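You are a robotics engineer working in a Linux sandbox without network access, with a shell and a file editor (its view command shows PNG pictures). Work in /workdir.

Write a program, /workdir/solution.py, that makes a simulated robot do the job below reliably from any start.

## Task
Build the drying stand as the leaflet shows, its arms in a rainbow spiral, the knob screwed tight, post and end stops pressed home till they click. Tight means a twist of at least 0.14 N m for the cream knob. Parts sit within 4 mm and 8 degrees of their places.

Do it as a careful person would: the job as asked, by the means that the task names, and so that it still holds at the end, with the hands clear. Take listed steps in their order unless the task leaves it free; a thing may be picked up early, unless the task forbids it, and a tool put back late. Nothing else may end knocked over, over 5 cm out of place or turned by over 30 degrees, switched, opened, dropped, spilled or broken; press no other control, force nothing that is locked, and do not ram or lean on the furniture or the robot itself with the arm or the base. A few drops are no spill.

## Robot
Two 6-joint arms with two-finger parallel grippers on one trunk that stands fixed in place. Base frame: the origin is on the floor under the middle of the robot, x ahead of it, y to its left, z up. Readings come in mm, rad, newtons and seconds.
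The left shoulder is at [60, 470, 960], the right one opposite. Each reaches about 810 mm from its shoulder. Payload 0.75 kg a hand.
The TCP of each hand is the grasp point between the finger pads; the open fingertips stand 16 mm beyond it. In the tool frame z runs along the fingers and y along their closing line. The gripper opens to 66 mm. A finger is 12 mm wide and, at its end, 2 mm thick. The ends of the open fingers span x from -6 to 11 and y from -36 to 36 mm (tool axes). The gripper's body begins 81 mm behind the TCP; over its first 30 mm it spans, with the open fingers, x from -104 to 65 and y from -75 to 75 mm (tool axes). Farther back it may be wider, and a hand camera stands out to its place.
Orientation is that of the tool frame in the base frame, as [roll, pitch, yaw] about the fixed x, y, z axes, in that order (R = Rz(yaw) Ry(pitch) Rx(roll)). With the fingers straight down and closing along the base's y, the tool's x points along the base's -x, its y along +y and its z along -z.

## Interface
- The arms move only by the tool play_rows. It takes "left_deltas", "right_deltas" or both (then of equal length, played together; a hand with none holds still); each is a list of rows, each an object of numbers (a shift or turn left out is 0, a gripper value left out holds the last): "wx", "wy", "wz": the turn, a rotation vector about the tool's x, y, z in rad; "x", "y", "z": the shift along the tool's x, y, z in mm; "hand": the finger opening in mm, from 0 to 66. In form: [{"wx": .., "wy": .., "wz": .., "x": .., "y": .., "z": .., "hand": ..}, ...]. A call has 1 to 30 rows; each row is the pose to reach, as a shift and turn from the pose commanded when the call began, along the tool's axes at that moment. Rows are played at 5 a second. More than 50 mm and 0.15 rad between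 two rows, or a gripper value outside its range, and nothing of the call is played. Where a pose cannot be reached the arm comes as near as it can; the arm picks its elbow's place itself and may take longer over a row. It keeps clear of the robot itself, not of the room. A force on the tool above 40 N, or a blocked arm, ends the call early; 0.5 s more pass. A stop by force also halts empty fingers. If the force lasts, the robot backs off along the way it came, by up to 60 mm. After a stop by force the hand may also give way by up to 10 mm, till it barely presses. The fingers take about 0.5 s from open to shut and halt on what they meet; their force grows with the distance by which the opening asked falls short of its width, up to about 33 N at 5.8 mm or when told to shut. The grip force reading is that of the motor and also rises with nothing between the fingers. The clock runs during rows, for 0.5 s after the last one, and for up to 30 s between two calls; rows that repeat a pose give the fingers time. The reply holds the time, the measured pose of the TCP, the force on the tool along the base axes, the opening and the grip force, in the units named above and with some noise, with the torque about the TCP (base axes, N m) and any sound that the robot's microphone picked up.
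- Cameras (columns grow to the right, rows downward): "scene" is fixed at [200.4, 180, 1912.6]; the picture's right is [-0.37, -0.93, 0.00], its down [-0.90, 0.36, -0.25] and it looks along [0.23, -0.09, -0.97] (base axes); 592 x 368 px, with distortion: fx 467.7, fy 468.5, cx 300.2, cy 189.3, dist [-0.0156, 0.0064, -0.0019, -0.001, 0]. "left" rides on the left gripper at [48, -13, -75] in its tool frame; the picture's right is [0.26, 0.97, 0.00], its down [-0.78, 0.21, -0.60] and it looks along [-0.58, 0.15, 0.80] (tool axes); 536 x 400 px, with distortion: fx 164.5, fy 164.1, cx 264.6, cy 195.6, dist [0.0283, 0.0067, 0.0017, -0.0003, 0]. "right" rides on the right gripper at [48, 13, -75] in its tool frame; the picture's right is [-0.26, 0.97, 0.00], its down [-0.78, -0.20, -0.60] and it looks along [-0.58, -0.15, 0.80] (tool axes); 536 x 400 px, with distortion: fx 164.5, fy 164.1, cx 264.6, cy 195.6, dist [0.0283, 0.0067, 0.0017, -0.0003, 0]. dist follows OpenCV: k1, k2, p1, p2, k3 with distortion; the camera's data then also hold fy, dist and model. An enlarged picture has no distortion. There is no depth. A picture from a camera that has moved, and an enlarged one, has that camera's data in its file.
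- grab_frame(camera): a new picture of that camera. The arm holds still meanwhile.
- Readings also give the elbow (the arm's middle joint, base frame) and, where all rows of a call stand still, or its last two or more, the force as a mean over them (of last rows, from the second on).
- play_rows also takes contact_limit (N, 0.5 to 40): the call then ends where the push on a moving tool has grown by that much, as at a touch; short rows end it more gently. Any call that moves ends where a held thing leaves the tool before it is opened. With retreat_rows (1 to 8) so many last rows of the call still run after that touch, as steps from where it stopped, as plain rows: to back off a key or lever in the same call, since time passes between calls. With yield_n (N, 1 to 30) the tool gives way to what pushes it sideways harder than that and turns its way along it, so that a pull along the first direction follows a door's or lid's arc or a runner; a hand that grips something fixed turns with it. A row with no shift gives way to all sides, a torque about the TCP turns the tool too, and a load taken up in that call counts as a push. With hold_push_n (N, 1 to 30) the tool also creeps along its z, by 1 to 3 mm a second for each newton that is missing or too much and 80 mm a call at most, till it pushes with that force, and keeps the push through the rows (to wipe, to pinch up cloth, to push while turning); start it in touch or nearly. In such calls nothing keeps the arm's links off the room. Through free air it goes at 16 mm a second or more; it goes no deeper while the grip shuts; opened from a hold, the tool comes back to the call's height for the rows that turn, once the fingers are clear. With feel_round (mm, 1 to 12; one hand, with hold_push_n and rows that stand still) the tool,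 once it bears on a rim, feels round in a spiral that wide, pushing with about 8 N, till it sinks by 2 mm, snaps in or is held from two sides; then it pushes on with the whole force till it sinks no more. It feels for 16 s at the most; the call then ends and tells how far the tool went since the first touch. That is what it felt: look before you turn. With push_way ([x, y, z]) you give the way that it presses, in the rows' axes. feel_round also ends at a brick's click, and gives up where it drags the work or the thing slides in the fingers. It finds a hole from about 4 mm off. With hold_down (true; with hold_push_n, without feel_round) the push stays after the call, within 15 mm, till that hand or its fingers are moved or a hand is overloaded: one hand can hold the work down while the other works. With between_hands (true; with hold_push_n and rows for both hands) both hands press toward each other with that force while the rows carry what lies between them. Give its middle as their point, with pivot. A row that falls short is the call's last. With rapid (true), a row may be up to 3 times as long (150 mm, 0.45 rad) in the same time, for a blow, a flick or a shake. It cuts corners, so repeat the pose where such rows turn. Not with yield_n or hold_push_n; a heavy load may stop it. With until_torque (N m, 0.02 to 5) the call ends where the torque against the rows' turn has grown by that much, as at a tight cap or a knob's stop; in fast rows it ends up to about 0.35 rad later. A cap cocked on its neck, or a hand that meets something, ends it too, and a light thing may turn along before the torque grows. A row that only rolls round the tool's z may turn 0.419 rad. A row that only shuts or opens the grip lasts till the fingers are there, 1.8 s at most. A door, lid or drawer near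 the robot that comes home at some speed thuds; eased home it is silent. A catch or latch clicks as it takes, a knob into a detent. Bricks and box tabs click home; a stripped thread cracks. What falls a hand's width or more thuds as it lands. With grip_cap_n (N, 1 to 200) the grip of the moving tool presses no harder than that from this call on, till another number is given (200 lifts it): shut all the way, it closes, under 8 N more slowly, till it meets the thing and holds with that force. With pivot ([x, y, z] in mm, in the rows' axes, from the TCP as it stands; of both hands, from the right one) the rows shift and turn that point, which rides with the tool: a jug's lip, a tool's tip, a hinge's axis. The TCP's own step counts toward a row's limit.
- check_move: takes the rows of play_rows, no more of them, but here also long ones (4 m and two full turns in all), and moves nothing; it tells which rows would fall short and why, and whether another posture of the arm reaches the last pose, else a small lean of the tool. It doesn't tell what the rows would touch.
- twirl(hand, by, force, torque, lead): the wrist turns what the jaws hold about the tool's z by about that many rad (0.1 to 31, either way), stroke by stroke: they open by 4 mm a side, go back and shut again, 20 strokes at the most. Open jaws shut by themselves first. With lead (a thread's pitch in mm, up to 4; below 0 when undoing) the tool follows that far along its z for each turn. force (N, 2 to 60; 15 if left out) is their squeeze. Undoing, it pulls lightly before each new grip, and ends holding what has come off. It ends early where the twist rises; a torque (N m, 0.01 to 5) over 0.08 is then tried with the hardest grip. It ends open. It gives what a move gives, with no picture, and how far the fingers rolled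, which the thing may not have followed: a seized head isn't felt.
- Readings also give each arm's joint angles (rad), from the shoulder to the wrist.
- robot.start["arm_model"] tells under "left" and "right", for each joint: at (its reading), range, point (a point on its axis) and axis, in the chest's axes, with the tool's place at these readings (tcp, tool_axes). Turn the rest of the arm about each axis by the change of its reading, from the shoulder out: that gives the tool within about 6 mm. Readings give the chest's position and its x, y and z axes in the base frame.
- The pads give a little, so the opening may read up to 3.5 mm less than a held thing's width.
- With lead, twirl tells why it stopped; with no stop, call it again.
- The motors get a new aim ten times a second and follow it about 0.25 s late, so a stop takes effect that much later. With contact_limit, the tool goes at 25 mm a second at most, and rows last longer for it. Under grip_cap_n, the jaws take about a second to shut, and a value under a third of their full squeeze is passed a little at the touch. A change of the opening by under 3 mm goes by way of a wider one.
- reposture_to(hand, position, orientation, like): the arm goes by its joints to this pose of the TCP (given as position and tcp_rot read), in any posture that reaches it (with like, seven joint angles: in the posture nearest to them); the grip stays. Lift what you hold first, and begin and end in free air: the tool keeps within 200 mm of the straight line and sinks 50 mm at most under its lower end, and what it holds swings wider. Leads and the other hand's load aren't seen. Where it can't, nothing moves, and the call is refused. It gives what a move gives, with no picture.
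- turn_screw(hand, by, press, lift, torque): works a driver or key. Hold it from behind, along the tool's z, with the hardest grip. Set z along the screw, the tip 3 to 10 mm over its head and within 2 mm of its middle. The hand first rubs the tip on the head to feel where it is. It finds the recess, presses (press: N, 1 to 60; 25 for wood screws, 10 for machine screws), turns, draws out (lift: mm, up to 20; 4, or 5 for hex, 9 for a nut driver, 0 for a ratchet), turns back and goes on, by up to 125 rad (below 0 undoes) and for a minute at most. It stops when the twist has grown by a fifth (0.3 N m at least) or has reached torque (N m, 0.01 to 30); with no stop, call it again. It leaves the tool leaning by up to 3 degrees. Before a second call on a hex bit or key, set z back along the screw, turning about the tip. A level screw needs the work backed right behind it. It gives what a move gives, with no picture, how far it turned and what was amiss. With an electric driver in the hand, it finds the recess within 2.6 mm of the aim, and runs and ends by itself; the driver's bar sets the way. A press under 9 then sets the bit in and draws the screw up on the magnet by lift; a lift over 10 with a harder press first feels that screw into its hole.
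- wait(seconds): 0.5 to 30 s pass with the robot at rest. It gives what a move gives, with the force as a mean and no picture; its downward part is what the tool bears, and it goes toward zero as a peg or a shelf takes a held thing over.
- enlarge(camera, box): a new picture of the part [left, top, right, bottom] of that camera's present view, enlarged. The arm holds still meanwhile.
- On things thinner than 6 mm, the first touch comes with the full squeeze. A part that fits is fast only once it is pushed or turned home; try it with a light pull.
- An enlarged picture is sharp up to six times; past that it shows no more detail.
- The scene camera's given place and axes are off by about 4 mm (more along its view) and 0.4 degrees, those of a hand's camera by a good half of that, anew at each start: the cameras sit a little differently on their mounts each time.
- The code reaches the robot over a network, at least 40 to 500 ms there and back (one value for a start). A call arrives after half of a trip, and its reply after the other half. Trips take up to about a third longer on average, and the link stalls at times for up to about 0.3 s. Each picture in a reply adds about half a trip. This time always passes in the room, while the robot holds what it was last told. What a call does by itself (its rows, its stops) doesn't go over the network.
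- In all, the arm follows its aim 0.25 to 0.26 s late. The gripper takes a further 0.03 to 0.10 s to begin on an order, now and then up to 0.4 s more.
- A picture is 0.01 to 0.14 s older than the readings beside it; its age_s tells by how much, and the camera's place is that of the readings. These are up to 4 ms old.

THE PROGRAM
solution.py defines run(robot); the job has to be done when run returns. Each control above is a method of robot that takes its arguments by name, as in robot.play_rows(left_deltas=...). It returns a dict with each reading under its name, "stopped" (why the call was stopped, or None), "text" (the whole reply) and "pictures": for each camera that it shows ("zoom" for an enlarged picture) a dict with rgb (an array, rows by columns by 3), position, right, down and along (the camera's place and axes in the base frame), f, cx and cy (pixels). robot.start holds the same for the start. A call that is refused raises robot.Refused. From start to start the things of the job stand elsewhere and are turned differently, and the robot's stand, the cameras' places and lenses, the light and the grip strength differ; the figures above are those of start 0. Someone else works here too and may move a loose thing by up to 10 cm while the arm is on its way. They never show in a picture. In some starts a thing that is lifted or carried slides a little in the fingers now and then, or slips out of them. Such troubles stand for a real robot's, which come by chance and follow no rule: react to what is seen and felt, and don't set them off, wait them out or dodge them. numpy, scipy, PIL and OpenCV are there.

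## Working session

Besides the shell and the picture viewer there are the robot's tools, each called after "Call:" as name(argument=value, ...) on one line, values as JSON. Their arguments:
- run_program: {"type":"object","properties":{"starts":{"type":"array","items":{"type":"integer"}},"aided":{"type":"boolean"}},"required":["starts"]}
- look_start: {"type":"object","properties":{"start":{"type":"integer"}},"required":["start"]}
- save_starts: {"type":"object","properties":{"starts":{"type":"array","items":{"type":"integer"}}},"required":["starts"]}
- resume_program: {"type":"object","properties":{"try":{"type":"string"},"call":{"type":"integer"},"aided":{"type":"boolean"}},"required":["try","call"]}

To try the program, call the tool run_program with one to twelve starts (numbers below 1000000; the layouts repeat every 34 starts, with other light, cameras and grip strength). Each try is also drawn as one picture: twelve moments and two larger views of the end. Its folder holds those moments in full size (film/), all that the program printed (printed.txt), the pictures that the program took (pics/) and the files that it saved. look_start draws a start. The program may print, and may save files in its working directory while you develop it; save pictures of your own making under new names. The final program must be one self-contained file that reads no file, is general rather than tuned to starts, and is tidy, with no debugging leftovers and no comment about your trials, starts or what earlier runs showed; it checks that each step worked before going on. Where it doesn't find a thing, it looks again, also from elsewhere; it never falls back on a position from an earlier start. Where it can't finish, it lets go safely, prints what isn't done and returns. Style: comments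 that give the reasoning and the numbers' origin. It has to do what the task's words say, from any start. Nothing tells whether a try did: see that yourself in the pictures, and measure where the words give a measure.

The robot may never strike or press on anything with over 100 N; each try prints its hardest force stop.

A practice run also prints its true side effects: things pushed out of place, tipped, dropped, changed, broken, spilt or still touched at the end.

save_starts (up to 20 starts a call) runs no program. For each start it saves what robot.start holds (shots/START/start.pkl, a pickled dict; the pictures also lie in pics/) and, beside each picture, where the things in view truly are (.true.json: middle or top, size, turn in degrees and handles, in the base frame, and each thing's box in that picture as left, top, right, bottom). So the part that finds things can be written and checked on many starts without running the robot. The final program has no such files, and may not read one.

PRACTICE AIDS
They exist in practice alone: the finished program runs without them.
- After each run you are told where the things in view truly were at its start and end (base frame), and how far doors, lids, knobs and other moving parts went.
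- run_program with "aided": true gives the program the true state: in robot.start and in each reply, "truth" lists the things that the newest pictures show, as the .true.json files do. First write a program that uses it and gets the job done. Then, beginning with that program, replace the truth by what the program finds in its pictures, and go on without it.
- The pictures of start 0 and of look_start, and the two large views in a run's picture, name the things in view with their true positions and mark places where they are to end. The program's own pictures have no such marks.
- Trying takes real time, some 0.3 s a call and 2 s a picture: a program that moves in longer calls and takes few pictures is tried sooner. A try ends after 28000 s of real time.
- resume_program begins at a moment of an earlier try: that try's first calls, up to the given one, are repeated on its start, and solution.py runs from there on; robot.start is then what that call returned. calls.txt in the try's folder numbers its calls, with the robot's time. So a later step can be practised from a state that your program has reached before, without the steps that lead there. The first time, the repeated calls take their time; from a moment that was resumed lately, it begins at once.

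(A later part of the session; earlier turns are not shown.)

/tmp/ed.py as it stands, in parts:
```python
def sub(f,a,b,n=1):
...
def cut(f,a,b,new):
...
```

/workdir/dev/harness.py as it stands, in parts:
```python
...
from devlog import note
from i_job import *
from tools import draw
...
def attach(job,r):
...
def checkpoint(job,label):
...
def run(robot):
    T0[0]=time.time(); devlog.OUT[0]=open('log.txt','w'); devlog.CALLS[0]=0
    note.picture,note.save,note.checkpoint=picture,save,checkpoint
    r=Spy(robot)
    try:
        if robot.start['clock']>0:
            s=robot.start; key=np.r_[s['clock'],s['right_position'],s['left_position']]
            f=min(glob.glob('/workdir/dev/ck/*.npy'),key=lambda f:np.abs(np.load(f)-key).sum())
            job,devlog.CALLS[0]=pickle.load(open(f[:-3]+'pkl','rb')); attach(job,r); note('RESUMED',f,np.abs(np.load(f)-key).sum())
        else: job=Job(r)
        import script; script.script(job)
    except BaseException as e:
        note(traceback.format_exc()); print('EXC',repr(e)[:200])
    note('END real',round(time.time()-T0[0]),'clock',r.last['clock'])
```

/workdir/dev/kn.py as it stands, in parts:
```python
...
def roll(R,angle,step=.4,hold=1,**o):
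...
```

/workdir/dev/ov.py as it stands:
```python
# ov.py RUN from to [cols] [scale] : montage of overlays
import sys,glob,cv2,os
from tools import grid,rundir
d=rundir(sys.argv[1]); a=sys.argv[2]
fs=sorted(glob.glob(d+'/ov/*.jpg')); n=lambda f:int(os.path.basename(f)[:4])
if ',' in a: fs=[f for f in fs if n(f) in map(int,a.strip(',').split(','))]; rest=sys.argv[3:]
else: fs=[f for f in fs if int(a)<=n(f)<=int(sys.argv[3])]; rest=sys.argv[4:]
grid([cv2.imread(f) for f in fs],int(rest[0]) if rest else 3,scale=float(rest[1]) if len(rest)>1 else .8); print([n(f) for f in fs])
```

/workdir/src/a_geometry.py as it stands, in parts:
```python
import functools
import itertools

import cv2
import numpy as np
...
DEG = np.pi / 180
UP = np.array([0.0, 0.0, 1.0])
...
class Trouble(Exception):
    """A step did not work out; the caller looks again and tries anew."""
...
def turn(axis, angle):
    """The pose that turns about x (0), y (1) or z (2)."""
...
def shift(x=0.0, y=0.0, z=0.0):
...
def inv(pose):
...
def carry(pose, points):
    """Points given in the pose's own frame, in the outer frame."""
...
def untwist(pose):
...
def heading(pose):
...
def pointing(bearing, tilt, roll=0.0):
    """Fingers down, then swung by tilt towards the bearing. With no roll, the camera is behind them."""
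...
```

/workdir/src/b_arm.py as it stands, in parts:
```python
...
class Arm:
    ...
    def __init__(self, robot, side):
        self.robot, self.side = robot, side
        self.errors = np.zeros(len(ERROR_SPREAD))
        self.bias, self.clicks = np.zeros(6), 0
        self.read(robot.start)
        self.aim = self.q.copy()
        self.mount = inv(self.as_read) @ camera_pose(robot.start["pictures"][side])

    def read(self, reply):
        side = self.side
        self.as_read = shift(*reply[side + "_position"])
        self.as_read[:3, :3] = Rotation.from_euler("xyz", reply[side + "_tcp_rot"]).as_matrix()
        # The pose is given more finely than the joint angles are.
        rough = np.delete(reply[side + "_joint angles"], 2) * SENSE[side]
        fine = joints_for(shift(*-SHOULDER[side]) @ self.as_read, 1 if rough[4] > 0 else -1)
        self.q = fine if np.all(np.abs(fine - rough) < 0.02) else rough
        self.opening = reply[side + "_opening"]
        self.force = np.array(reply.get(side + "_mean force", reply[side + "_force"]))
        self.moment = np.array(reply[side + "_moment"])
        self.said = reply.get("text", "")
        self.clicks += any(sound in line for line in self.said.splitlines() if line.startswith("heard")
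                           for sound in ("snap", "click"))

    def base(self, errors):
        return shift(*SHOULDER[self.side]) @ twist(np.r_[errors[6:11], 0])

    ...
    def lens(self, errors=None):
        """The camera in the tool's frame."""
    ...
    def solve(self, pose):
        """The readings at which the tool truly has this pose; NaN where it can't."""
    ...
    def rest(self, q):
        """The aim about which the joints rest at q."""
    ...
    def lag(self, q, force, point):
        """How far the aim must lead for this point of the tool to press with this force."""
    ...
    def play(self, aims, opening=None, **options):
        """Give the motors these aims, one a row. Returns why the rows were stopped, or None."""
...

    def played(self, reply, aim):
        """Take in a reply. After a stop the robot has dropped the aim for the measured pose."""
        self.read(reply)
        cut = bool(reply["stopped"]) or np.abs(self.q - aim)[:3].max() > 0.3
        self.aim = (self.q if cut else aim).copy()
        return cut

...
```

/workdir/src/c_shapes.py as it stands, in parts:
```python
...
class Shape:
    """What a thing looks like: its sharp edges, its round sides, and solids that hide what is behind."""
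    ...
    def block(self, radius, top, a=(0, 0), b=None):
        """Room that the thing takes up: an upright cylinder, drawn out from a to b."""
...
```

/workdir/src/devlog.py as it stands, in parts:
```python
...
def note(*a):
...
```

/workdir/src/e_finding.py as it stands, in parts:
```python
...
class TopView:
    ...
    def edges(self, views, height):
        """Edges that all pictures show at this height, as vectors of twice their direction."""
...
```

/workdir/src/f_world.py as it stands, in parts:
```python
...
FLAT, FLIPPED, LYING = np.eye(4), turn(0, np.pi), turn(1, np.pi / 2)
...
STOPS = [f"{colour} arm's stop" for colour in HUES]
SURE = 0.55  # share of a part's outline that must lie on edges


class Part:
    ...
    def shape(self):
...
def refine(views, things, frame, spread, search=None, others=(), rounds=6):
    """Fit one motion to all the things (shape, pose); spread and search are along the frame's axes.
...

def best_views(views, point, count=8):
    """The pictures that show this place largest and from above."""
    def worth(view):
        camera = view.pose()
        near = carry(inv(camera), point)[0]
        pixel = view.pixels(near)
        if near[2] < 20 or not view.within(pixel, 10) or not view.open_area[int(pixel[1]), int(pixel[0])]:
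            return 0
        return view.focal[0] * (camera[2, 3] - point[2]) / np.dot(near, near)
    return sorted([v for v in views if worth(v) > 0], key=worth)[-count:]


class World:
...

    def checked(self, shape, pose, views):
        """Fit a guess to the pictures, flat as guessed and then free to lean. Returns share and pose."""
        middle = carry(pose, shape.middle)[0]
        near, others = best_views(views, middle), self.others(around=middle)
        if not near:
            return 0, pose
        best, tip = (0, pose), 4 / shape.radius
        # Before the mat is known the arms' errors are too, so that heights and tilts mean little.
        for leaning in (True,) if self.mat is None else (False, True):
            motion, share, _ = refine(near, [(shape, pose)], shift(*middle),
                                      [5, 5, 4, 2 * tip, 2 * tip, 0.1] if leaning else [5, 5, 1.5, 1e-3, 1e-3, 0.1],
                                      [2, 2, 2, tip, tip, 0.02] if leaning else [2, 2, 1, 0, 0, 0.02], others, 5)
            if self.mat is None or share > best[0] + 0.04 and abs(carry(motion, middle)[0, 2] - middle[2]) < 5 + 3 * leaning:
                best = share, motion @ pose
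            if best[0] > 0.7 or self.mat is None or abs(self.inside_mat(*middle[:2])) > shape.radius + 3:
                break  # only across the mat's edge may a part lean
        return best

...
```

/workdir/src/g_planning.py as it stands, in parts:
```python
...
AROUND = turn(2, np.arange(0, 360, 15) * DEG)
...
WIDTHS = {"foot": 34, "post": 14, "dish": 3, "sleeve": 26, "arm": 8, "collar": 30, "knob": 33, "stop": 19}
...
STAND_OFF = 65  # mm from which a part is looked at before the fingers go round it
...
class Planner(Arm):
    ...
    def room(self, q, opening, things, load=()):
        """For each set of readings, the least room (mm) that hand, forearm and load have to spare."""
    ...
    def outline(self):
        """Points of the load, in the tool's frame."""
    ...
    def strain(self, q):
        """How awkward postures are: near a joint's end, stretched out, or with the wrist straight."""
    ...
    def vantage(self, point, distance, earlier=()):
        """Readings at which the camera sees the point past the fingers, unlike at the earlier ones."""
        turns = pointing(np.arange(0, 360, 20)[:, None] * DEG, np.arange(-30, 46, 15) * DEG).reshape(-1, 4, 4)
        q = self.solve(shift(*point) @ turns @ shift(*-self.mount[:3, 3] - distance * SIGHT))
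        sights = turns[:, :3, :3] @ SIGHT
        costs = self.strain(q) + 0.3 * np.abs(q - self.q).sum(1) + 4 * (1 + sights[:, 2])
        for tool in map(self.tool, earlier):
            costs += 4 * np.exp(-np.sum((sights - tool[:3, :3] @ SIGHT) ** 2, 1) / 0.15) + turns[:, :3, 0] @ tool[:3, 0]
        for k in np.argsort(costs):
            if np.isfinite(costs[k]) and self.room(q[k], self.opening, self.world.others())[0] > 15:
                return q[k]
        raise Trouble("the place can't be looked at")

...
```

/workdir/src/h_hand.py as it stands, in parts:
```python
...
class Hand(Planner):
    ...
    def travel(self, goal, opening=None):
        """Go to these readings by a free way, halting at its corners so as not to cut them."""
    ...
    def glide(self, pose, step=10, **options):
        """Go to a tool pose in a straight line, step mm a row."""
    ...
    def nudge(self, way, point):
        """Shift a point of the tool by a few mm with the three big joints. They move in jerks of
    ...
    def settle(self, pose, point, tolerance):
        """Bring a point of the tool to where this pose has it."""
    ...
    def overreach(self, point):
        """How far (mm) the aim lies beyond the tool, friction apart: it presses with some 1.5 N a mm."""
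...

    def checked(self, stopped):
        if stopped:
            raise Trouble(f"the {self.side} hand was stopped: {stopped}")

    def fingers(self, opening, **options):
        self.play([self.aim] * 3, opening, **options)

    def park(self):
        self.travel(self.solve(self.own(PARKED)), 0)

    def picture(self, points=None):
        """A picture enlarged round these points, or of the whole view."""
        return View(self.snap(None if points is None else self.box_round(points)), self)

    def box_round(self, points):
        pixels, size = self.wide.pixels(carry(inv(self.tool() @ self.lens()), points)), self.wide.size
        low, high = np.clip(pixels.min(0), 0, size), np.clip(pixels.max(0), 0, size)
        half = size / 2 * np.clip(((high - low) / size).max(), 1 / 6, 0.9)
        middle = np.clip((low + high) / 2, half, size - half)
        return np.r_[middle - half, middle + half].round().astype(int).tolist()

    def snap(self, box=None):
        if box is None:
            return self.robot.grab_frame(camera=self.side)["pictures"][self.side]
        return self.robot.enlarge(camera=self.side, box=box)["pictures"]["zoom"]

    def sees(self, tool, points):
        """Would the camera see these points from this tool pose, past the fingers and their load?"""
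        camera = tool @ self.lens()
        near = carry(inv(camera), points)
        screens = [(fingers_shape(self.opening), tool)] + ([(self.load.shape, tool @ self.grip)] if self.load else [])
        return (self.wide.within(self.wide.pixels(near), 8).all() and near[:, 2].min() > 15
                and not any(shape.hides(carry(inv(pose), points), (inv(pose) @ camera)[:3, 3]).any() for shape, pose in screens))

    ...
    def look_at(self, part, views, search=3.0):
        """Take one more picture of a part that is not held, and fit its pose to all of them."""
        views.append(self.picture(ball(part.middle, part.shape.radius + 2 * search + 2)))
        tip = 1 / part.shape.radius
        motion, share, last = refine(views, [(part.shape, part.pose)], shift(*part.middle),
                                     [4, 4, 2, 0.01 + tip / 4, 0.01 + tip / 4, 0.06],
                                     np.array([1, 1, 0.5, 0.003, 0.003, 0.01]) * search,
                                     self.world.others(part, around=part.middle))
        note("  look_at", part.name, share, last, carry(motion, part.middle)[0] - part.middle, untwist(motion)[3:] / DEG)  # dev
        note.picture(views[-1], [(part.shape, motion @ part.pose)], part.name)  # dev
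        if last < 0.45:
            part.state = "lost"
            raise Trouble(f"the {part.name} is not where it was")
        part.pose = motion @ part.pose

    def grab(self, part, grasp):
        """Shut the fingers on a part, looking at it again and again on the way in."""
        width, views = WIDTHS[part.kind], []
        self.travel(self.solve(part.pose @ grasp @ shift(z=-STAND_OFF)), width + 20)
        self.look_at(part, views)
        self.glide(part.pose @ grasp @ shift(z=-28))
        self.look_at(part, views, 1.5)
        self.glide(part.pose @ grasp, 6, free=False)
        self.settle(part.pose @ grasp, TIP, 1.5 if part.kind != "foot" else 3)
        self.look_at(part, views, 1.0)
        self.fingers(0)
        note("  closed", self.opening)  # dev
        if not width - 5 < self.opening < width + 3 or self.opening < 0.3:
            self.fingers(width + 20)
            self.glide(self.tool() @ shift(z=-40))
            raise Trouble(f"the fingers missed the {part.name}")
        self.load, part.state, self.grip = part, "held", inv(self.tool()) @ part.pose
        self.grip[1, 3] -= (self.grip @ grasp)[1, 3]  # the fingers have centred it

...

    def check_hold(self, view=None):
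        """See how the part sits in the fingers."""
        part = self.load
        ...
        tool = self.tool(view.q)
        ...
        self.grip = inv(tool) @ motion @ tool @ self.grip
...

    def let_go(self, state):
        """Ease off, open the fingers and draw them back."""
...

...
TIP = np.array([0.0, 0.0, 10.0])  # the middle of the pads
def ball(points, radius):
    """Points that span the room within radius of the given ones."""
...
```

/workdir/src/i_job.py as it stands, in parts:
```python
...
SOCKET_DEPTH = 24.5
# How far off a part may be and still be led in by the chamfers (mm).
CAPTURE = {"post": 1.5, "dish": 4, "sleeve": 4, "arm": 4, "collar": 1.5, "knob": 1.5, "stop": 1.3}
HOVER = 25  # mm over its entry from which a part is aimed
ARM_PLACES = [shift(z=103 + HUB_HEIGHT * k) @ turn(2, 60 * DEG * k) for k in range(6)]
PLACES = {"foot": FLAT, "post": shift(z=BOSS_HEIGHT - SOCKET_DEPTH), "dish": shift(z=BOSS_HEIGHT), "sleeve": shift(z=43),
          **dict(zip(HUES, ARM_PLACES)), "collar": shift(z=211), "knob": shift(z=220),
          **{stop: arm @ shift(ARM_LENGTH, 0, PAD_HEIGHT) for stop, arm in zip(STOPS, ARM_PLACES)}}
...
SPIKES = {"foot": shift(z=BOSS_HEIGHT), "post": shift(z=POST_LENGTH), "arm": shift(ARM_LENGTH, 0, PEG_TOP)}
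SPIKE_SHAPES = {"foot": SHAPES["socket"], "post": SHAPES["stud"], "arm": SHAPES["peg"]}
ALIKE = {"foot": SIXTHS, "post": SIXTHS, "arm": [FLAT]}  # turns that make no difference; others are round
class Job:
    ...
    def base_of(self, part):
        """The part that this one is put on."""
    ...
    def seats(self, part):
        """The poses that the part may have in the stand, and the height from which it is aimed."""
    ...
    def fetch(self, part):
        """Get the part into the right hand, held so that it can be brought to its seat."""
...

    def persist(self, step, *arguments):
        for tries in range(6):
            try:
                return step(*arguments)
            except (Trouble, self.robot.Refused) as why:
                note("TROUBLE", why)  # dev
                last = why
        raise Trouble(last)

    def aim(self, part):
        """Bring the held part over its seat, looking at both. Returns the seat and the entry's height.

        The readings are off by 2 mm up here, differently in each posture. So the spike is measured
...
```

```bash
cd /workdir; grep -h REPLY runs/0[2-5]*/log.txt | sed 's/^ *[0-9]* //; s/row [0-9]*/row N/; s/[0-9]\+\.[0-9]*/X/g' | cut -c1-200 | sort | uniq -c | sort -rn | head -24; cat /tmp/ed.py; sed -n 1,3p runs/050_start0/calls.txt; tail -3 runs/050_start0/calls.txt | cut -c1-200
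```

```text
     15 REPLY play_rows None ['heard: pop']
     12 REPLY play_rows None ['heard: snap']
      2 REPLY play_rows stopped in row N (right hand): the torque grew by the amount asked; the commanded pose is now the measured one []
      2 REPLY play_rows stopped in row N (right hand): the held thing left the tool; the commanded pose is now the measured one []
      2 REPLY play_rows None ['heard: thud']
      1 REPLY wait None ['heard: snap']
def sub(f,a,b,n=1):
    f='/workdir/src/'+f; s=open(f).read(); assert a in s,(f,a); open(f,'w').write(s.replace(a,b,n))
def cut(f,a,b,new):
    f='/workdir/src/'+f; s=open(f).read(); i=s.index(a); j=s.index(b,i+1) if b else len(s); open(f,'w').write(s[:i]+new+s[j:])
1 1.3 s reposture_to
2 3.2 s reposture_to
3 4.8 s play_rows
714 1080.9 s play_rows
715 1081.0 s enlarge
716 1082.1 s wait
```

```bash
cd /workdir; ./kl 029 | tail -22; ./kl 031 | head -30; grep -E "seated|base" runs/026_start0/log.txt | cut -c1-80 | head -40
```

```text
 586   look_at knob 0.87 0.87 [-0.9 -0.7 -1.8 [-0.2 -0.2 1.3
 586 fetch knob 0.45 None
 588   look_at knob 0.85 0.85 [-0.1 0.3 -0.5 [0.1 0.1 -3.1
 590   look_at knob 0.82 0.84 [-0.0 -0.1 0.3 [-0.1 -0.1 4.7
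 594   look_at knob 0.78 0.76 [-0.3 -0.2 0.7 [0.2 0.0 -11.3
 595   closed 29.20
 597   hold knob 0.89 [-2.1 0.4 0.0 -0.3 0.0 -0.0 29.20
 598 CHECKPOINT knob held clock 900.80 real 70
 598   lookout [12.0 0.0 26.0
 598   lookout [-0.0 -40.0 12.0
 600   hold knob 0.85 [-0.0 -0.0 0.1 0.0 -0.0 -0.1 29.20
 601   base 0.52 0.52 [-0.7 -0.1 -1.0 [-0.1 0.1 -0.0
 603   hold knob 0.89 [-0.0 -0.0 -0.0 0.0 0.0 -0.1 29.20
 604   base 0.59 0.66 [-1.0 -0.2 -0.2 [-0.1 0.1 -0.0
 607 CHECKPOINT knob aimed clock 913.50 real 85
 607 down [-0.1 0.4 2.3 [-0.1 -0.9 0.0 [-2.2 0.0 -1.8
 608 down [0.4 0.6 2.2 [0.0 -0.2 -1.1 [-2.6 0.6 0.1
 609 down [0.3 0.4 0.1 [-0.0 -0.4 -0.8 [-1.0 -0.5 0.5
 610 down [0.5 0.3 -2.4 [-0.4 -0.5 -0.8 [-2.0 0.1 1.8
 611 down [0.6 0.2 -2.5 [-0.4 -0.8 -2.3 [1.7 2.1 5.0
 614 CHECKPOINT knob on clock 919.60 real 97
 614 END real 97 clock 919.60
 614 RESUMED /workdir/dev/ck/029_start0_614.npy 0.40
 615 first lag [-5.5 -0.7 2.4 -5.3 10.1 10.9 M 0.12 F [5.5 0.2 5.2 open 28.80
 617 back lag [-2.3 -8.9 -10.6 1.6 -0.1 -6.1 M -0.06 F [-1.6 1.5 -1.4 open 47.90
 618 fit 0.72 [-0.7 -0.2 6.7
 624 shut lag [3.1 -8.0 -3.1 -0.1 -5.7 1.0 M 0.05 F [-2.0 0.2 0.8 open 30.60
 625   turn lag [2.9 -8.1 -4.3 -1.8 4.2 10.6 M 0.09 F [2.2 -0.4 0.3 open 30.60
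 626   turn lag [5.4 -9.0 -3.2 2.8 2.8 8.0 M 0.08 F [2.8 -1.9 0.1 open 30.60
 627   turn lag [5.3 -9.8 -4.3 0.8 -2.2 3.6 M 0.08 F [0.1 -1.8 1.2 open 30.20
 629 back lag [4.3 -10.6 -5.0 1.4 -6.0 -11.0 M -0.06 F [-0.8 -0.8 -1.5 open 48.20
 630 fit 0.73 [-0.9 -0.5 5.7
 631 shut lag [2.8 -10.3 -4.1 -0.6 -7.7 -0.2 M -0.02 F [-2.9 -0.0 -0.1 open 31.00
 632   turn lag [1.2 -10.9 -5.1 -1.1 7.5 6.0 M 0.09 F [4.3 -0.8 0.3 open 31.00
 633   turn lag [6.6 -12.1 -3.9 6.0 2.6 10.8 M 0.08 F [1.2 -1.0 0.3 open 31.00
 634   turn lag [8.5 -13.1 -4.5 1.2 -6.5 9.6 M 0.10 F [-0.7 -1.8 2.8 open 31.00
 636 back lag [4.5 -12.8 -9.8 0.9 -4.2 -7.8 M -0.06 F [-3.7 0.2 -0.8 open 47.90
 637 fit 0.78 [-1.0 -1.9 4.5
 641 shut lag [2.8 -30.2 -7.9 -1.6 -3.2 5.7 M -0.01 F [1.6 -0.2 -1.2 open 31.30
 642   turn lag [1.5 -29.5 -9.5 -1.4 2.9 9.8 M 0.09 F [6.8 0.5 0.1 open 31.30
 643   turn lag [2.7 -28.1 -11.1 0.3 4.0 10.5 M 0.08 F [5.5 -1.1 0.4 open 31.30
 644   turn lag [3.0 -28.2 -12.1 -1.4 2.1 11.6 M 0.09 F [5.6 -1.3 -0.2 open 31.30
 646 back lag [3.4 -24.9 -9.4 0.1 -3.0 -2.1 M -0.06 F [3.5 -0.8 -0.2 open 48.20
 647 fit 0.85 [-1.0 -1.8 3.5
 651 shut lag [-0.5 -9.1 -14.2 -1.6 -4.1 0.5 M 0.08 F [-2.7 0.8 -0.4 open 31.70
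 652   turn lag [-1.0 -13.1 -8.5 -3.3 -1.8 13.7 M 0.10 F [-3.1 0.9 1.0 open 31.30
 653   turn lag [1.8 -13.7 -7.9 1.6 -1.5 14.3 M 0.09 F [-0.2 -0.9 -0.1 open 31.70
 654   turn lag [2.1 -14.7 -7.6 0.0 -10.2 7.8 M 0.10 F [-0.8 0.0 2.2 open 31.30
 656 back lag [1.4 -14.6 -7.9 1.6 -3.1 -0.5 M -0.06 F [0.8 -0.1 -0.3 open 48.20
 657 fit 0.77 [-0.8 -1.5 2.4
 660 CHECKPOINT stroke 4 clock 997.20 real 129
 661 shut lag [3.7 -24.1 -7.7 -2.0 0.5 1.9 M 0.02 F [4.2 -0.6 -0.1 open 31.30
 230   base 0.60 0.60 [-1.3 0.2 2.1] [0.2 -0.3 0.7]
 247   seated [0.2 -0.1 -2.4 -0.3 -0.2 0.1]
 283   base 0.58 0.58 [-1.5 3.6 0.1] [-0.3 -0.1 0.2]
 298   seated [-1.0 -0.3 -2.5 0.0 -0.4 -3.2]
 312   base 0.59 0.59 [1.9 -1.1 0.3] [0.2 0.6 -0.8]
 327   seated [-1.8 -0.1 -1.8 0.4 2.5 0.3]
 361   base 0.71 0.71 [-3.1 -1.0 0.9] [-0.2 -0.6 0.5]
 377   seated [-1.8 -1.0 -2.3 1.1 1.1 0.0]
 390   base 0.67 0.67 [2.4 -0.9 -1.0] [0.4 0.1 -0.2]
 405   seated [-0.6 -0.0 -0.4 1.2 2.7 0.3]
 437   base 0.64 0.64 [0.9 -1.0 -0.3] [0.1 0.3 0.3]
 452   seated [-0.7 0.3 -0.2 0.6 1.7 -0.2]
 464   base 0.67 0.67 [-0.4 2.1 0.4] [-0.8 -0.2 -0.4]
 477   seated [0.5 -0.1 -1.3 0.1 0.6 0.2]
 515   base 0.61 0.61 [0.7 0.2 1.1] [0.0 0.4 0.3]
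 530   seated [0.3 -0.1 -1.0 2.2 1.2 0.8]
 543   base 0.67 0.67 [-3.3 0.5 -0.5] [-0.2 -0.6 -0.6]
 545   base 0.63 0.60 [0.1 -0.0 -0.3] [0.2 -0.3 2.6]
 559   seated [5.6 1.5 -4.0 -3.5 5.1 18.4]
```

```bash
cd /workdir; cat > /tmp/e.py <<'EOF'
from ed import *
# ---- sounds
sub('a_geometry.py','import itertools\n','import itertools\nimport re\n')
sub('b_arm.py','self.bias, self.clicks = np.zeros(6), 0','self.bias, self.sounds = np.zeros(6), []')
cut('b_arm.py','        self.said = ','    def base(','''        self.listen(reply)

    def listen(self, reply):
        """Keep what the microphone picked up: a fit snaps as it takes, and pops as it comes apart."""
        for line in re.findall(r"^heard.*", reply.get("text", ""), re.MULTILINE):
            self.sounds += re.findall(r"snap|pop", line.replace("click", "snap"))

''')
sub('b_arm.py','''    def played(self''','''    def roll(self, angle, **options):
        """Turn the last joint alone, in the rows of up to 0.419 rad that this allows."""
        count = int(abs(angle) / 0.4) + 1
        rows = [{"wz": angle * min(k + 1, count) / count} for k in range(count + 1)]
        reply = self.robot.play_rows(**{self.side + "_deltas": rows}, **options)
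        self.played(reply, self.aim + [0, 0, 0, 0, 0, angle])

    def felt_twist(self, count):
        """The torque about the vertical (N m), as a mean: one reading is good to 0.03 only."""
        twists = [self.moment[2]]
        for _ in range(count - 1):
            self.read(self.robot.wait(seconds=0.5))
            twists.append(self.moment[2])
        return np.mean(twists)

    def played(self''')
# ---- hand
cut('h_hand.py','    def checked(self','    def park(','''    def checked(self, stopped):
        part = self.load
        if part and (self.opening < WIDTHS[part.kind] / 2 - 1 or "left the tool" in (stopped or "")):
            self.load, part.state, part.pose = None, "lost", self.tool() @ self.grip
            raise Trouble(f"the {part.name} slipped from the fingers")
        if stopped:
            raise Trouble(f"the {self.side} hand was stopped: {stopped}")

    def fingers(self, opening, force=200):
        """Open or shut the fingers; with a limit on their force they take a second."""
        self.play([self.aim] * (3 if force == 200 else 6), opening, grip_cap_n=force)

    def push(self, force):
        """Press down with this force, of which the joints' friction keeps back some 4 N."""
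        aim = self.rest(self.q) + self.lag(self.q, -force * UP, TIP)
        self.checked(self.play([np.r_[aim[:5], self.aim[5]]] * 2))

    def back_off(self):
        """Get away from whatever a failed step has left the hand close to."""
        try:
            if self.room(self.q, self.opening, self.world.others(), self.outline())[0] < 20 or self.tool()[2, 3] < 790:
                self.glide(shift(z=30) @ self.tool() if self.load else self.tool() @ shift(z=-40), 8)
        except Trouble:
            self.play([self.rest(self.q)])

''')
cut('h_hand.py','    def snap(self','    def sees(','''    def snap(self, box=None):
        reply = self.robot.enlarge(camera=self.side, box=box) if box else self.robot.grab_frame(camera=self.side)
        self.listen(reply)
        return reply["pictures"]["zoom" if box else self.side]

''')
cut('h_hand.py','    def grab(self','        self.fingers(0)','''    def close_in(self, part, grasp, opening, tolerance=1.5):
        """Bring the open fingers round a part, looking at it again and again on the way in."""
        views = []
        self.travel(self.solve(part.pose @ grasp @ shift(z=-STAND_OFF)), opening)
        self.look_at(part, views)
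        self.glide(part.pose @ grasp @ shift(z=-28))
        self.look_at(part, views, 1.5)
        self.glide(part.pose @ grasp, 6, free=False)
        self.settle(part.pose @ grasp, TIP, tolerance)
        self.look_at(part, views, 1.0)

    def grab(self, part, grasp):
        width = WIDTHS[part.kind]
        self.close_in(part, grasp, width + 20, 3 if part.kind == "foot" else 1.5)
''')
sub('h_hand.py','''            self.glide(self.tool() @ shift(z=-40))
            raise Trouble(f"the fingers''','''            raise Trouble(f"the fingers''')
cut('h_hand.py','    def check_hold(','    def let_go(','''    def check_hold(self):
        """See how the part sits in the fingers. It may have slid or swung between the pads."""
        part, tool = self.load, self.tool()
        view = self.picture(ball(carry(tool @ self.grip, part.shape.edges[::9, :3]), 8))
        slips = [FLAT, *(shift(*TIP) @ twist([x, 0, z, 0, swing * DEG, 0]) @ shift(*-TIP)
                         for x, z, swing in ((0, 4, 0), (-4, 0, 0), (4, 0, 0), (0, 0, -10), (0, 0, 10), (0, 8, 0)))]
        motion, share, _ = best_of([view], part.shape, tool @ self.grip, tool @ slips @ inv(tool), tool @ shift(*TIP),
                                   [2, 1.5, 2, 0.02, 0.06, 0.02], [1.5, 1.5, 1.5, 0.01, 0.03, 0.01],
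                                   self.world.others(around=tool[:3, 3]))
        note("  hold", part.name, share, untwist(inv(tool) @ motion @ tool) / [1, 1, 1, DEG, DEG, DEG], self.opening)  # dev
        note.picture(view, [(part.shape, motion @ tool @ self.grip)], "hold")  # dev
        if share > SEEN:
            self.grip = inv(tool) @ motion @ tool @ self.grip
        part.pose = tool @ self.grip

''')
sub('h_hand.py','if last < 0.45:','if last < SEEN:')
sub('f_world.py','must lie on edges\n','must lie on edges for it to be found\nSEEN = 0.4  # and for it to count as being where it was expected; anything else gives about 0.2\n')
sub('f_world.py','def best_views(','''def best_of(views, shape, pose, motions, frame, spread, search, others):
    """Refine a thing's pose after each of these motions, till one fits well. Earlier ones are likelier."""
    best = FLAT, -1, -1
    for start in motions:
        motion, share, last = refine(views, [(shape, start @ pose)], start @ frame, spread, search, others)
        if share > best[1] + 0.06:
            best = motion @ start, share, last
        if best[1] > 0.6:
            break
    return best


def best_views(''')
sub('g_planning.py','self.room(q[k], self.opening, self.world.others())[0] > 15','self.room(q[k], self.opening, self.world.others(), self.outline())[0] > 15')
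cut('i_job.py','    def persist(',None,'''    def persist(self, step, *arguments):
        """Try a step till it works; each try begins from what is then known."""
        for _ in range(6):
            try:
                return step(*arguments)
            except (Trouble, self.robot.Refused) as why:
                note("TROUBLE", why)  # dev
                last = why
                for hand in self.hands:
                    hand.back_off()
        raise Trouble(last)
''')
cut('i_job.py','# How far off a part may be','ARM_PLACES =','HOVER = 25  # mm over its entry from which a part is aimed\n')
cut('i_job.py','SPIKE_SHAPES =','ALIKE =','')
EOF
PYTHONPATH=/tmp python3 /tmp/e.py
cat > src/j_stand.py <<'EOF'
from i_job import *

# ------------------------------------------------------- building the stand
SPIKE_SHAPES = {"foot": SHAPES["socket"], "post": SHAPES["stud"], "arm": SHAPES["peg"]}
# How far off a part may be and still be led in by the chamfers (mm).
CAPTURE = {"post": 1.5, "dish": 4, "sleeve": 4, "arm": 4, "collar": 1.5, "knob": 1.5, "stop": 1.3}
WRIST_END = 2.7  # rad either way, of the 3.05 that the last joint has
# The knob pulls the post out of its catch from about 0.25 N m on, so it is turned till the
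# fingers slip, and their force is raised till that takes 0.18 N m; 0.14 are asked for.
TIGHT, FIRST_GRIP = 0.175, 8.0
# Tool poses in a stop's frame with one finger on the stop and one under its arm's pad. Pointing
# down by 25 degrees, the fingers press along the line between the two rims that they touch.
PITCHES = np.arange(10, 40, 5) * DEG
PINCHES = np.array([turn(2, bearing) @ shift(z=3) @ pointing(0, np.pi / 2 - pitch, roll) @ shift(z=-7)
                    for bearing in np.arange(0, 360, 15) * DEG for roll in (-np.pi / 2, np.pi / 2) for pitch in PITCHES])
PINCH_OPENING = 62


class Builder(Job):
    post_out = False  # whether the post has come out of its catch

    def aim(self, part):
        """Bring the held part over its seat, looking at both. Returns the seat and the entry's height.

        The readings are off by 2 mm up here, differently in each posture. So the spike is measured
        anew, in two pictures from the posture in which the part will be put on."""
        hand, base = self.right, self.base_of(part)
        goals, rise = self.seats(part)
        plan = hand.plan(part, goals, rise)
        if not plan:
            raise Trouble(f"the {part.name} can't be brought to its seat as it is held")
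        seat, entry, spike = plan[2], rise - HOVER, base.pose @ SPIKES[base.kind]
        others, views, motion = self.world.others(base, around=spike[:3, 3]), [], FLAT
        if base.kind == "arm":  # it has some play round the post
            starts = base.pose @ turn(2, np.array([0, -3, 3, -6, 6, -9, 9]) * DEG) @ inv(base.pose)
        else:
            starts = shift(*np.array([(0, 0), (7, 0), (-7, 0), (0, 7), (0, -7)]).T)
        for q in self.lookouts(seat @ shift(z=entry) @ inv(hand.grip), spike):
            hand.travel(q)
            hand.check_hold()
            views.append(hand.picture(ball((motion @ spike)[:3, 3], 14 if views else 26)))
            views[-1].screens.append((part.shape, hand.grip))
            if len(views) == 1:
                motion, share, last = best_of(views, base.shape, base.pose, starts, spike, [4, 4, 1, 0.003, 0.003, 0.03],
                                              [3, 3, 0.5, 0, 0, 0.01], others)
            else:
                motion, share, last = best_of(views, SPIKE_SHAPES[base.kind], base.pose, [motion], spike,
                                              [3, 3, 3, 1e-4, 1e-4, 0.02 if part.kind == "post" else 1e-4],
                                              [1, 1, 1, 0, 0, 0], others)
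            off = (motion @ spike - spike)[:3, 3]
            note("  base", share, last, off, untwist(motion)[3:] / DEG)  # dev
            note.picture(views[-1], [(base.shape, motion @ base.pose)], "base")  # dev
            if last < SEEN - 0.05:
                raise Trouble(f"the seat of the {part.name} is not where it was")
        return shift(*off) @ seat, entry

    def lookouts(self, tool, spike):
        """Readings for two pictures of the spike, a little above this tool pose; the nearer comes last."""
        hand, chosen = self.right, []
        offsets = np.array([(aside * np.cos(a), aside * np.sin(a), up) for up in range(12, 70, 7) for aside in (0, 12, 25, 40, 55, 80)
                            for a in np.arange(0, 360, 30 if aside else 360) * DEG])
        costs = 1.5 * np.hypot(*offsets[:, :2].T) + offsets[:, 2]
        rim = carry(spike @ AROUND[::3], [7, 0, 0])[:, 0]
        for _ in range(2):
            for offset in offsets[np.argsort(costs)]:
                pose = shift(*offset) @ tool
                q = hand.solve(pose)
                if (np.isfinite(q).all() and hand.sees(pose, rim)
                        and hand.room(q, hand.opening, self.world.others(), hand.outline())[0] > 3):
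                    break
            else:
                raise Trouble("the seat can't be seen")
            note("  lookout", offset)  # dev
            chosen.insert(0, q)
            # The other picture is to be taken some 40 mm across the line of sight from this one.
            sight = (pose @ hand.lens() - spike)[:3, 3]
            across = np.linalg.norm(np.cross(offsets - offset, sight), axis=1) / np.linalg.norm(sight)
            costs = costs + 6 * np.maximum(40 - across, 0)
        return chosen

    def miss(self, seat):
        """How far the held part's origin is from the seat's."""
        return (self.right.tool() @ self.right.grip - seat)[:3, 3]

    def enter(self, part, seat, entry):
        """Thread the part in: down in small steps as long as it is in line, else back into line."""
        hand, mouth = self.right, self.right.grip[:3, 3]
        slack = CAPTURE[part.kind] / 2
        if np.hypot(*self.miss(seat)[:2]) > 4:
            hand.glide(seat @ shift(z=entry + 14) @ inv(hand.grip))
        hand.glide(seat @ shift(z=entry + 3.5) @ inv(hand.grip), 5)
        for _ in range(30):
            miss = self.miss(seat @ shift(z=entry))
            note("   enter", miss, hand.overreach(mouth), hand.force)  # dev
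            resting = hand.overreach(mouth)[2] < (-2 if part.kind == "knob" else -4)
            # The knob's thread begins 2.5 mm into its hole.
            if miss[2] < (-4.5 if part.kind == "stop" else -3.5) or part.kind == "knob" and resting and miss[2] < -1.2:
                return
            if hand.overreach(mouth)[2] < -4:
                break
            down = 2.5 if np.hypot(*miss[:2]) < slack or miss[2] < -1.5 else np.clip(miss[2] - 2, 0, 2)
            hand.nudge(-np.r_[np.clip(miss[:2], -3, 3), down], mouth)
        raise Trouble(f"the {part.name} doesn't go in")

    def lower(self, part, seat):
        """Slide the part down to its seat, going along with what guides it. Where it sticks, the
        hexagons may be out of line, and it is turned to and fro."""
        hand, swings = self.right, [5 * DEG, -5 * DEG, 10 * DEG, -10 * DEG]
        swing = 0
        for way in (12, 14, 30, *[40] * 8):
            miss = self.miss(seat)
            goal = max(miss[2] - way, -3)
            hand.glide(shift(*miss[:2] / 2, goal) @ seat @ turn(2, swing) @ inv(hand.grip), 5, free=False, contact_limit=18)
            note("   lower", self.miss(seat), hand.overreach(hand.grip[:3, 3]), hand.force)  # dev
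            if self.miss(seat)[2] < 3.5:
                return
            swing = 0
            if self.miss(seat)[2] > goal + 6:
                if not swings:
                    break
                swing = swings.pop(0)
        raise Trouble(f"the {part.name} sticks on its way down")

    def press_post(self):
        hand = self.right
        for force in (8, 12, 16, 20, 25):
            if "snap" not in hand.sounds:
                hand.push(force)
                note("   press", hand.tool()[:3, 3], hand.force)  # dev
        if "snap" not in hand.sounds:
            raise Trouble("the post doesn't click")

    def check_peg(self, stop, seat):
        """The arm gives way so easily that only a picture tells whether its peg is in the stop."""
        hand, arm = self.right, self.base_of(stop)
        held = hand.tool() @ hand.grip
        view = hand.picture(ball(seat[:3, 3], 18))
        view.screens.append((stop.shape, hand.grip))
        pad = shift(*held[:3, 3]) @ turn(2, heading(arm.pose)) @ shift(-ARM_LENGTH, 0, -PAD_HEIGHT)
        motion, share, _ = best_of([view], SHAPES["peg"], pad, shift(z=np.array([-4, -7, -9.5, -1.5])), shift(*held[:3, 3]),
                                   [0.5, 0.5, 2, 1e-3, 1e-3, 1e-3], [0.3, 0.3, 1, 0, 0, 0], ())
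        gap = held[2, 3] - carry(motion, held[:3, 3])[0, 2]
        note("  gap", share, gap)  # dev
        note.picture(view, [(SHAPES["peg"], motion @ pad)], "gap")  # dev
        if share > SEEN and gap > PEG_TOP - PAD_HEIGHT - 2:
            raise Trouble(f"the {stop.name} sits on top of its peg")

    def mount(self, part):
        """Fetch a part and put it on the stand."""
        hand = self.right
        self.fetch(part)
        note.checkpoint(self, part.name + " held")  # dev
        seat, entry = self.aim(part)
        self.heed_post()
        try:
            self.enter(part, seat, entry)
            if part.kind == "stop":
                self.check_peg(part, seat)
            elif part.kind != "knob":
                self.lower(part, seat)
            if part.kind == "post":
                self.press_post()
        except Trouble:
            if hand.load:
                hand.glide(shift(z=max(entry + 12 - self.miss(seat)[2], 0)) @ hand.tool(), 6, free=False)
            raise
        if part.kind == "knob":  # a first short stroke, so that the thread holds it
            part.pose, part.state, hand.load = hand.tool() @ hand.grip, "fitted", None
            hand.fingers(0, FIRST_GRIP)
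            hand.push(6)
            hand.roll(min(2.0, WRIST_END - hand.q[5]))
            return
        hand.play([hand.rest(hand.q)])
        hand.let_go("fitted")
        part.pose = seat @ shift(z=2 * (part.kind == "stop"))
        hand.look_at(part, [])
        note("  seated", untwist(inv(seat) @ part.pose) / [1, 1, 1, DEG, DEG, DEG])  # dev
        if part.kind != "stop":
            part.pose = goals_near(self.seats(part)[0], seat)

    def heed_post(self):
        """Whether the post is out of its catch, by the last sound since this was last asked."""
        if self.right.sounds:
            self.post_out = self.right.sounds[-1] == "pop"
            self.right.sounds.clear()
        return self.post_out

    def regrip(self, wrist, force):
        """Let go of the knob, roll the wrist to this angle and take hold again, right on its axis."""
        hand, knob = self.right, self.parts["knob"]
        hand.play([np.r_[hand.rest(hand.q)[:5], hand.aim[5]]] * 3, WIDTHS["knob"] + 15, grip_cap_n=200)
        hand.roll(wrist - hand.q[5])
        view = hand.picture(ball(knob.middle, 26))
        motion, share, _ = best_of([view], knob.shape, knob.pose, shift(*np.array([(0, 0), (4, 0), (-4, 0), (0, 4), (0, -4)]).T),
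                                   shift(*knob.middle), [2, 2, 2, 0.003, 0.003, 0.01], [1, 1, 1, 0.001, 0.001, 0], ())
        note.picture(view, [(knob.shape, motion @ knob.pose)], "knob")  # dev
        if share < SEEN:
            knob.state = "lost"
            raise Trouble("the knob is not on the post")
        knob.pose = shift(*(motion @ knob.pose - knob.pose)[:3, 3]) @ knob.pose
        note("  knob", share, (knob.pose - self.site @ PLACES["knob"])[:3, 3])  # dev
        tips = np.array([0.0, 0.0, 16.0])  # 9 mm over its underside, so that they stay off the collar
        hand.settle(shift(*(carry(knob.pose, 9 * UP) - carry(hand.tool(), tips))[0]) @ hand.tool(), tips, 0.7)
        hand.fingers(0, force)

    def seat_post(self):
        """Press the post back into its catch. A tight knob keeps it from going down that far."""
        hand = self.right
        self.regrip(1.5, 200)
        for step in range(9):
            hand.push(16 + step)
            note("   reseat", hand.force, hand.sounds)  # dev
            if not self.heed_post():
                return
            hand.roll(-0.4)

    def screw(self):
        """Run the knob down, stroke by stroke, and tighten it till the fingers slip."""
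        hand, knob = self.right, self.parts["knob"]
        grip, running = FIRST_GRIP, []
        for _ in range(24):
            if self.heed_post():
                self.seat_post()
            self.regrip(-WRIST_END, grip)
            hand.push(6)
            hand.roll(WRIST_END - 1.5 - hand.q[5], until_torque=0.2)
            # What is felt while the knob runs freely is the wrist's own friction.
            twist = hand.felt_twist(3)
            note("  stroke", hand.q[5], twist, running and np.median(running), hand.force, hand.opening, hand.sounds)  # dev
            if len(running) < 2 or twist < np.median(running) + 0.07:
                running.append(twist)
                hand.roll(WRIST_END - hand.q[5], until_torque=0.2)
                continue
            while hand.q[5] < WRIST_END - 0.3 and not self.heed_post():
                twist = hand.felt_twist(8) - np.median(running)
                note("   slip", grip, hand.q[5], twist, hand.force, hand.opening, hand.tool()[2, 3])  # dev
                if twist > TIGHT and not self.heed_post():
                    hand.play([hand.aim] * 3, WIDTHS["knob"] + 15, grip_cap_n=200)
                    hand.glide(hand.tool() @ shift(z=-40), 8)
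                    if not self.heed_post():
                        return
                    break
                if twist < 0.06:
                    break
                grip += np.clip(grip * ((TIGHT + 0.01) / twist - 1), 0.7, 2)
                hand.fingers(0, float(grip))
                hand.roll(0.3)
        raise Trouble("the knob doesn't get tight")

    def pinch(self, stop):
        """Press a stop home between finger and thumb. Pressed from above alone, its arm would
        lever the post out of its catch."""
        hand, things = self.right, self.world.others(stop, self.base_of(stop))
        upright = shift(*stop.pose[:3, 3])
        q = hand.solve(np.stack([upright @ PINCHES @ shift(z=-STAND_OFF), upright @ PINCHES], 1))
        costs = hand.strain(q).max(1) + np.resize(((PITCHES - 22 * DEG) / (15 * DEG)) ** 2, len(q))
        costs = costs + 0.2 * np.abs(q[:, 0] - hand.q).sum(1)
        arm = self.base_of(stop)
        bar = (Shape().block(4.1, 12.1, b=(ARM_LENGTH - 18, 0)), arm.pose)
        for k in np.nonzero(np.isfinite(costs))[0]:
            costs[k] += max(20 - hand.room(np.linspace(*q[k], 4), PINCH_OPENING, [*things, bar]).min(), 0) ** 2 / 40
        k = np.nan_to_num(costs, nan=np.inf).argmin()
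        note("pinch", stop.name, costs[k], k // 12 * 15, k % 12, q[k, 1] / DEG)  # dev
        if not costs[k] < 12:
            raise Trouble(f"the fingers can't get round the {stop.name}")
        stop.pose = upright
        hand.close_in(stop, PINCHES[k], PINCH_OPENING, 1.2)
        self.heed_post()
        for force in (10, 20):
            if "snap" not in hand.sounds:
                hand.fingers(0, force)
                note("  pinched", hand.opening, hand.force, hand.sounds)  # dev
        clicked = "snap" in hand.sounds
        hand.sounds = [sound for sound in hand.sounds if sound == "pop"]
        hand.fingers(PINCH_OPENING)
        hand.glide(hand.tool() @ shift(z=-STAND_OFF), 8)
        if not clicked:
            raise Trouble(f"the {stop.name} doesn't click")


def goals_near(goals, pose):
    return min(goals, key=lambda goal: np.abs(goal - pose)[:3, :3].sum())
EOF
cat > /tmp/e.py <<'EOF'
import re
s=open('/workdir/dev/harness.py').read()
s=s.replace('from i_job import *','from j_stand import *').replace("attach(job,r); note('RESUMED'","attach(job,r); job.__class__=Builder\n            for h in job.hands: h.__dict__.setdefault('sounds',[])\n            note('RESUMED'").replace('job=Job(r)','job=Builder(r)')
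open('/workdir/dev/harness.py','w').write(s)
EOF
python3 /tmp/e.py
cat > dev/script.py <<'EOF'
from kn import *
def script(job):
    P=job.parts; hand=job.right; part=P['knob']
    part.pose, part.state, hand.load = hand.tool() @ hand.grip, "fitted", None
    hand.fingers(0, FIRST_GRIP); hand.push(6); hand.roll(min(2.0, WRIST_END - hand.q[5]))
    job.screw()
    note.checkpoint(job,'screwed')
    for s in STOPS[:2]:
        job.persist(job.mount,P[s])
    note.checkpoint(job,'two on')
    for s in STOPS[:2]:
        job.pinch(P[s])
EOF
cd dev; PYTHONPATH=$PYTHONPATH:/workdir/src python3 -c "import script"
```

```text
(no output)
```

Call:
resume_program(try="029_start0", call=614)

```text
start 0: the program ran to its end; ended at 1072 s after 97 calls; force stops 0; side effects: none; picture: runs/052_start0/film.png
truly, at the start (base frame, mm): cream stand foot middle [545.0, 40.0, 756.0], turned -90.0 degrees; white drip dish middle [549.0, 419.0, 745.0], turned 91.0 degrees; white sleeve middle [566.0, 222.0, 766.0], turned -96.0 degrees; red stand arm middle [445.0, -230.0, 747.0], turned -90.0 degrees; orange stand arm middle [371.0, 400.0, 747.0], turned 90.0 degrees; yellow stand arm middle [510.0, -230.0, 747.0], turned -90.0 degrees; green stand arm middle [458.0, 178.0, 747.0], turned -179.0 degrees; blue stand arm middle [374.0, -164.0, 747.0], turned -86.0 degrees; purple stand arm middle [445.0, 310.0, 747.0], turned 90.0 degrees; steel collar middle [581.0, -85.0, 740.0], turned -52.0 degrees; steel post middle [380.0, 33.0, 755.0], turned 176.0 degrees; white end stop middle [585.0, -160.0, 746.0], turned -90.0 degrees; white end stop middle [585.0, -210.0, 746.0], turned -90.0 degrees; white end stop middle [585.0, -260.0, 746.0], turned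 -90.0 degrees; white end stop middle [645.0, -160.0, 746.0], turned -90.0 degrees; white end stop middle [645.0, -210.0, 746.0], turned -90.0 degrees
truly, at the end (base frame, mm): cream stand foot middle [464.0, -515.0, 750.0], turned -88.0 degrees; white drip dish middle [465.0, -516.0, 779.0], turned 7.0 degrees; white sleeve middle [465.0, -514.0, 803.0], turned 62.0 degrees; red stand arm middle [462.0, -460.0, 844.0], turned 92.0 degrees; orange stand arm middle [416.0, -490.0, 862.0], turned 152.0 degrees; yellow stand arm middle [418.0, -545.0, 879.0], turned -148.0 degrees; green stand arm middle [466.0, -570.0, 897.0], turned -88.0 degrees; blue stand arm middle [513.0, -542.0, 915.0], turned -28.0 degrees; purple stand arm middle [512.0, -487.0, 933.0], turned 31.0 degrees; steel collar middle [464.0, -515.0, 945.0], turned -125.0 degrees; steel post middle [464.0, -515.0, 853.0], turned 92.0 degrees; white end stop middle [585.0, -160.0, 746.0], turned -90.0 degrees; white end stop middle [585.0, -210.0, 746.0], turned -90.0 degrees; white end stop middle [585.0, -260.0, 746.0], turned -90.0 degrees; white end stop middle [645.0, -160.0, 746.0], turned -90.0 degrees; white end stop middle [645.0, -210.0, 746.0], turned -90.0 degrees
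EXC Trouble('the knob is not on the post')
```

```bash
cd /workdir; ./kl 052 | grep -v -E "enter|lookout" | cut -c1-120
```

```text
 614 RESUMED /workdir/dev/ck/029_start0_614.npy 0.40
 620   knob 0.76 [-1.5 0.3 7.1
 627   stroke 1.19 0.08 [ [2.0 -1.2 2.9 31.00 [
 631   knob 0.82 [-1.6 0.4 5.9
 639   stroke 1.19 0.09 0.08 [3.0 -0.6 2.2 31.00 [
 643   knob 0.83 [-1.5 0.3 4.7
 651   stroke 1.19 0.07 0.09 [5.3 -1.4 1.8 31.30 [
 655   knob 0.85 [-1.9 0.3 3.7
 663   stroke 1.19 0.10 0.08 [3.2 -0.9 5.3 31.70 [
 667   knob 0.82 [-1.9 0.3 2.7
 672   stroke 1.20 0.09 0.09 [3.4 -0.5 3.6 31.70 [
 676   knob 0.81 [-2.0 0.1 1.5
 684   stroke 1.20 0.10 0.09 [1.9 0.5 4.0 31.00 [
 688   knob 0.82 [-1.9 0.1 0.4
 695   stroke 1.19 0.12 0.09 [2.0 -0.7 1.6 31.00 [
 699   knob 0.84 [-2.3 0.2 -0.7
 707   stroke 1.19 0.08 0.09 [3.6 -1.2 4.7 31.00 [
 711 Traceback (most recent call last):
  File "/workdir/dev/harness.py", line 51, in run
    import script; script.script(job)
                   ~~~~~~~~~~~~~^^^^^
  File "/workdir/dev/script.py", line 6, in script
    job.screw()
    ~~~~~~~~~^^
  File "/workdir/src/j_stand.py", line 224, in screw
    self.regrip(-WRIST_END, grip)
    ~~~~~~~~~~~^^^^^^^^^^^^^^^^^^
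  File "/workdir/src/j_stand.py", line 199, in regrip
    raise Trouble("the knob is not on the post")
a_geometry.Trouble: the knob is not on the post

 711 END real 323 clock 1071.40
```

```bash
cd /workdir/dev; export PYTHONPATH=$PYTHONPATH:/workdir/src; python3 ov.py 052 688,699,711, 3 .7; grep -A12 "^ 699" ../runs/052_start0/log.txt | cut -c1-120 | head -14
```

```text
[688, 699, 711]
 699   knob 0.84 [-2.3 0.2 -0.7]
 699    settle [-0.6 1.3 1.4]
 700    settle [2.0 0.8 2.1]
 701    settle [2.3 0.3 2.0]
 702    settle [0.4 -0.1 -0.0]
 707   stroke 1.19 0.08 0.09 [3.6 -1.2 4.7] 31.00 []
 711 Traceback (most recent call last):
  File "/workdir/dev/harness.py", line 51, in run
    import script; script.script(job)
                   ~~~~~~~~~~~~~^^^^^
  File "/workdir/dev/script.py", line 6, in script
    job.screw()
    ~~~~~~~~~^^
  File "/workdir/src/j_stand.py", line 224, in screw
```

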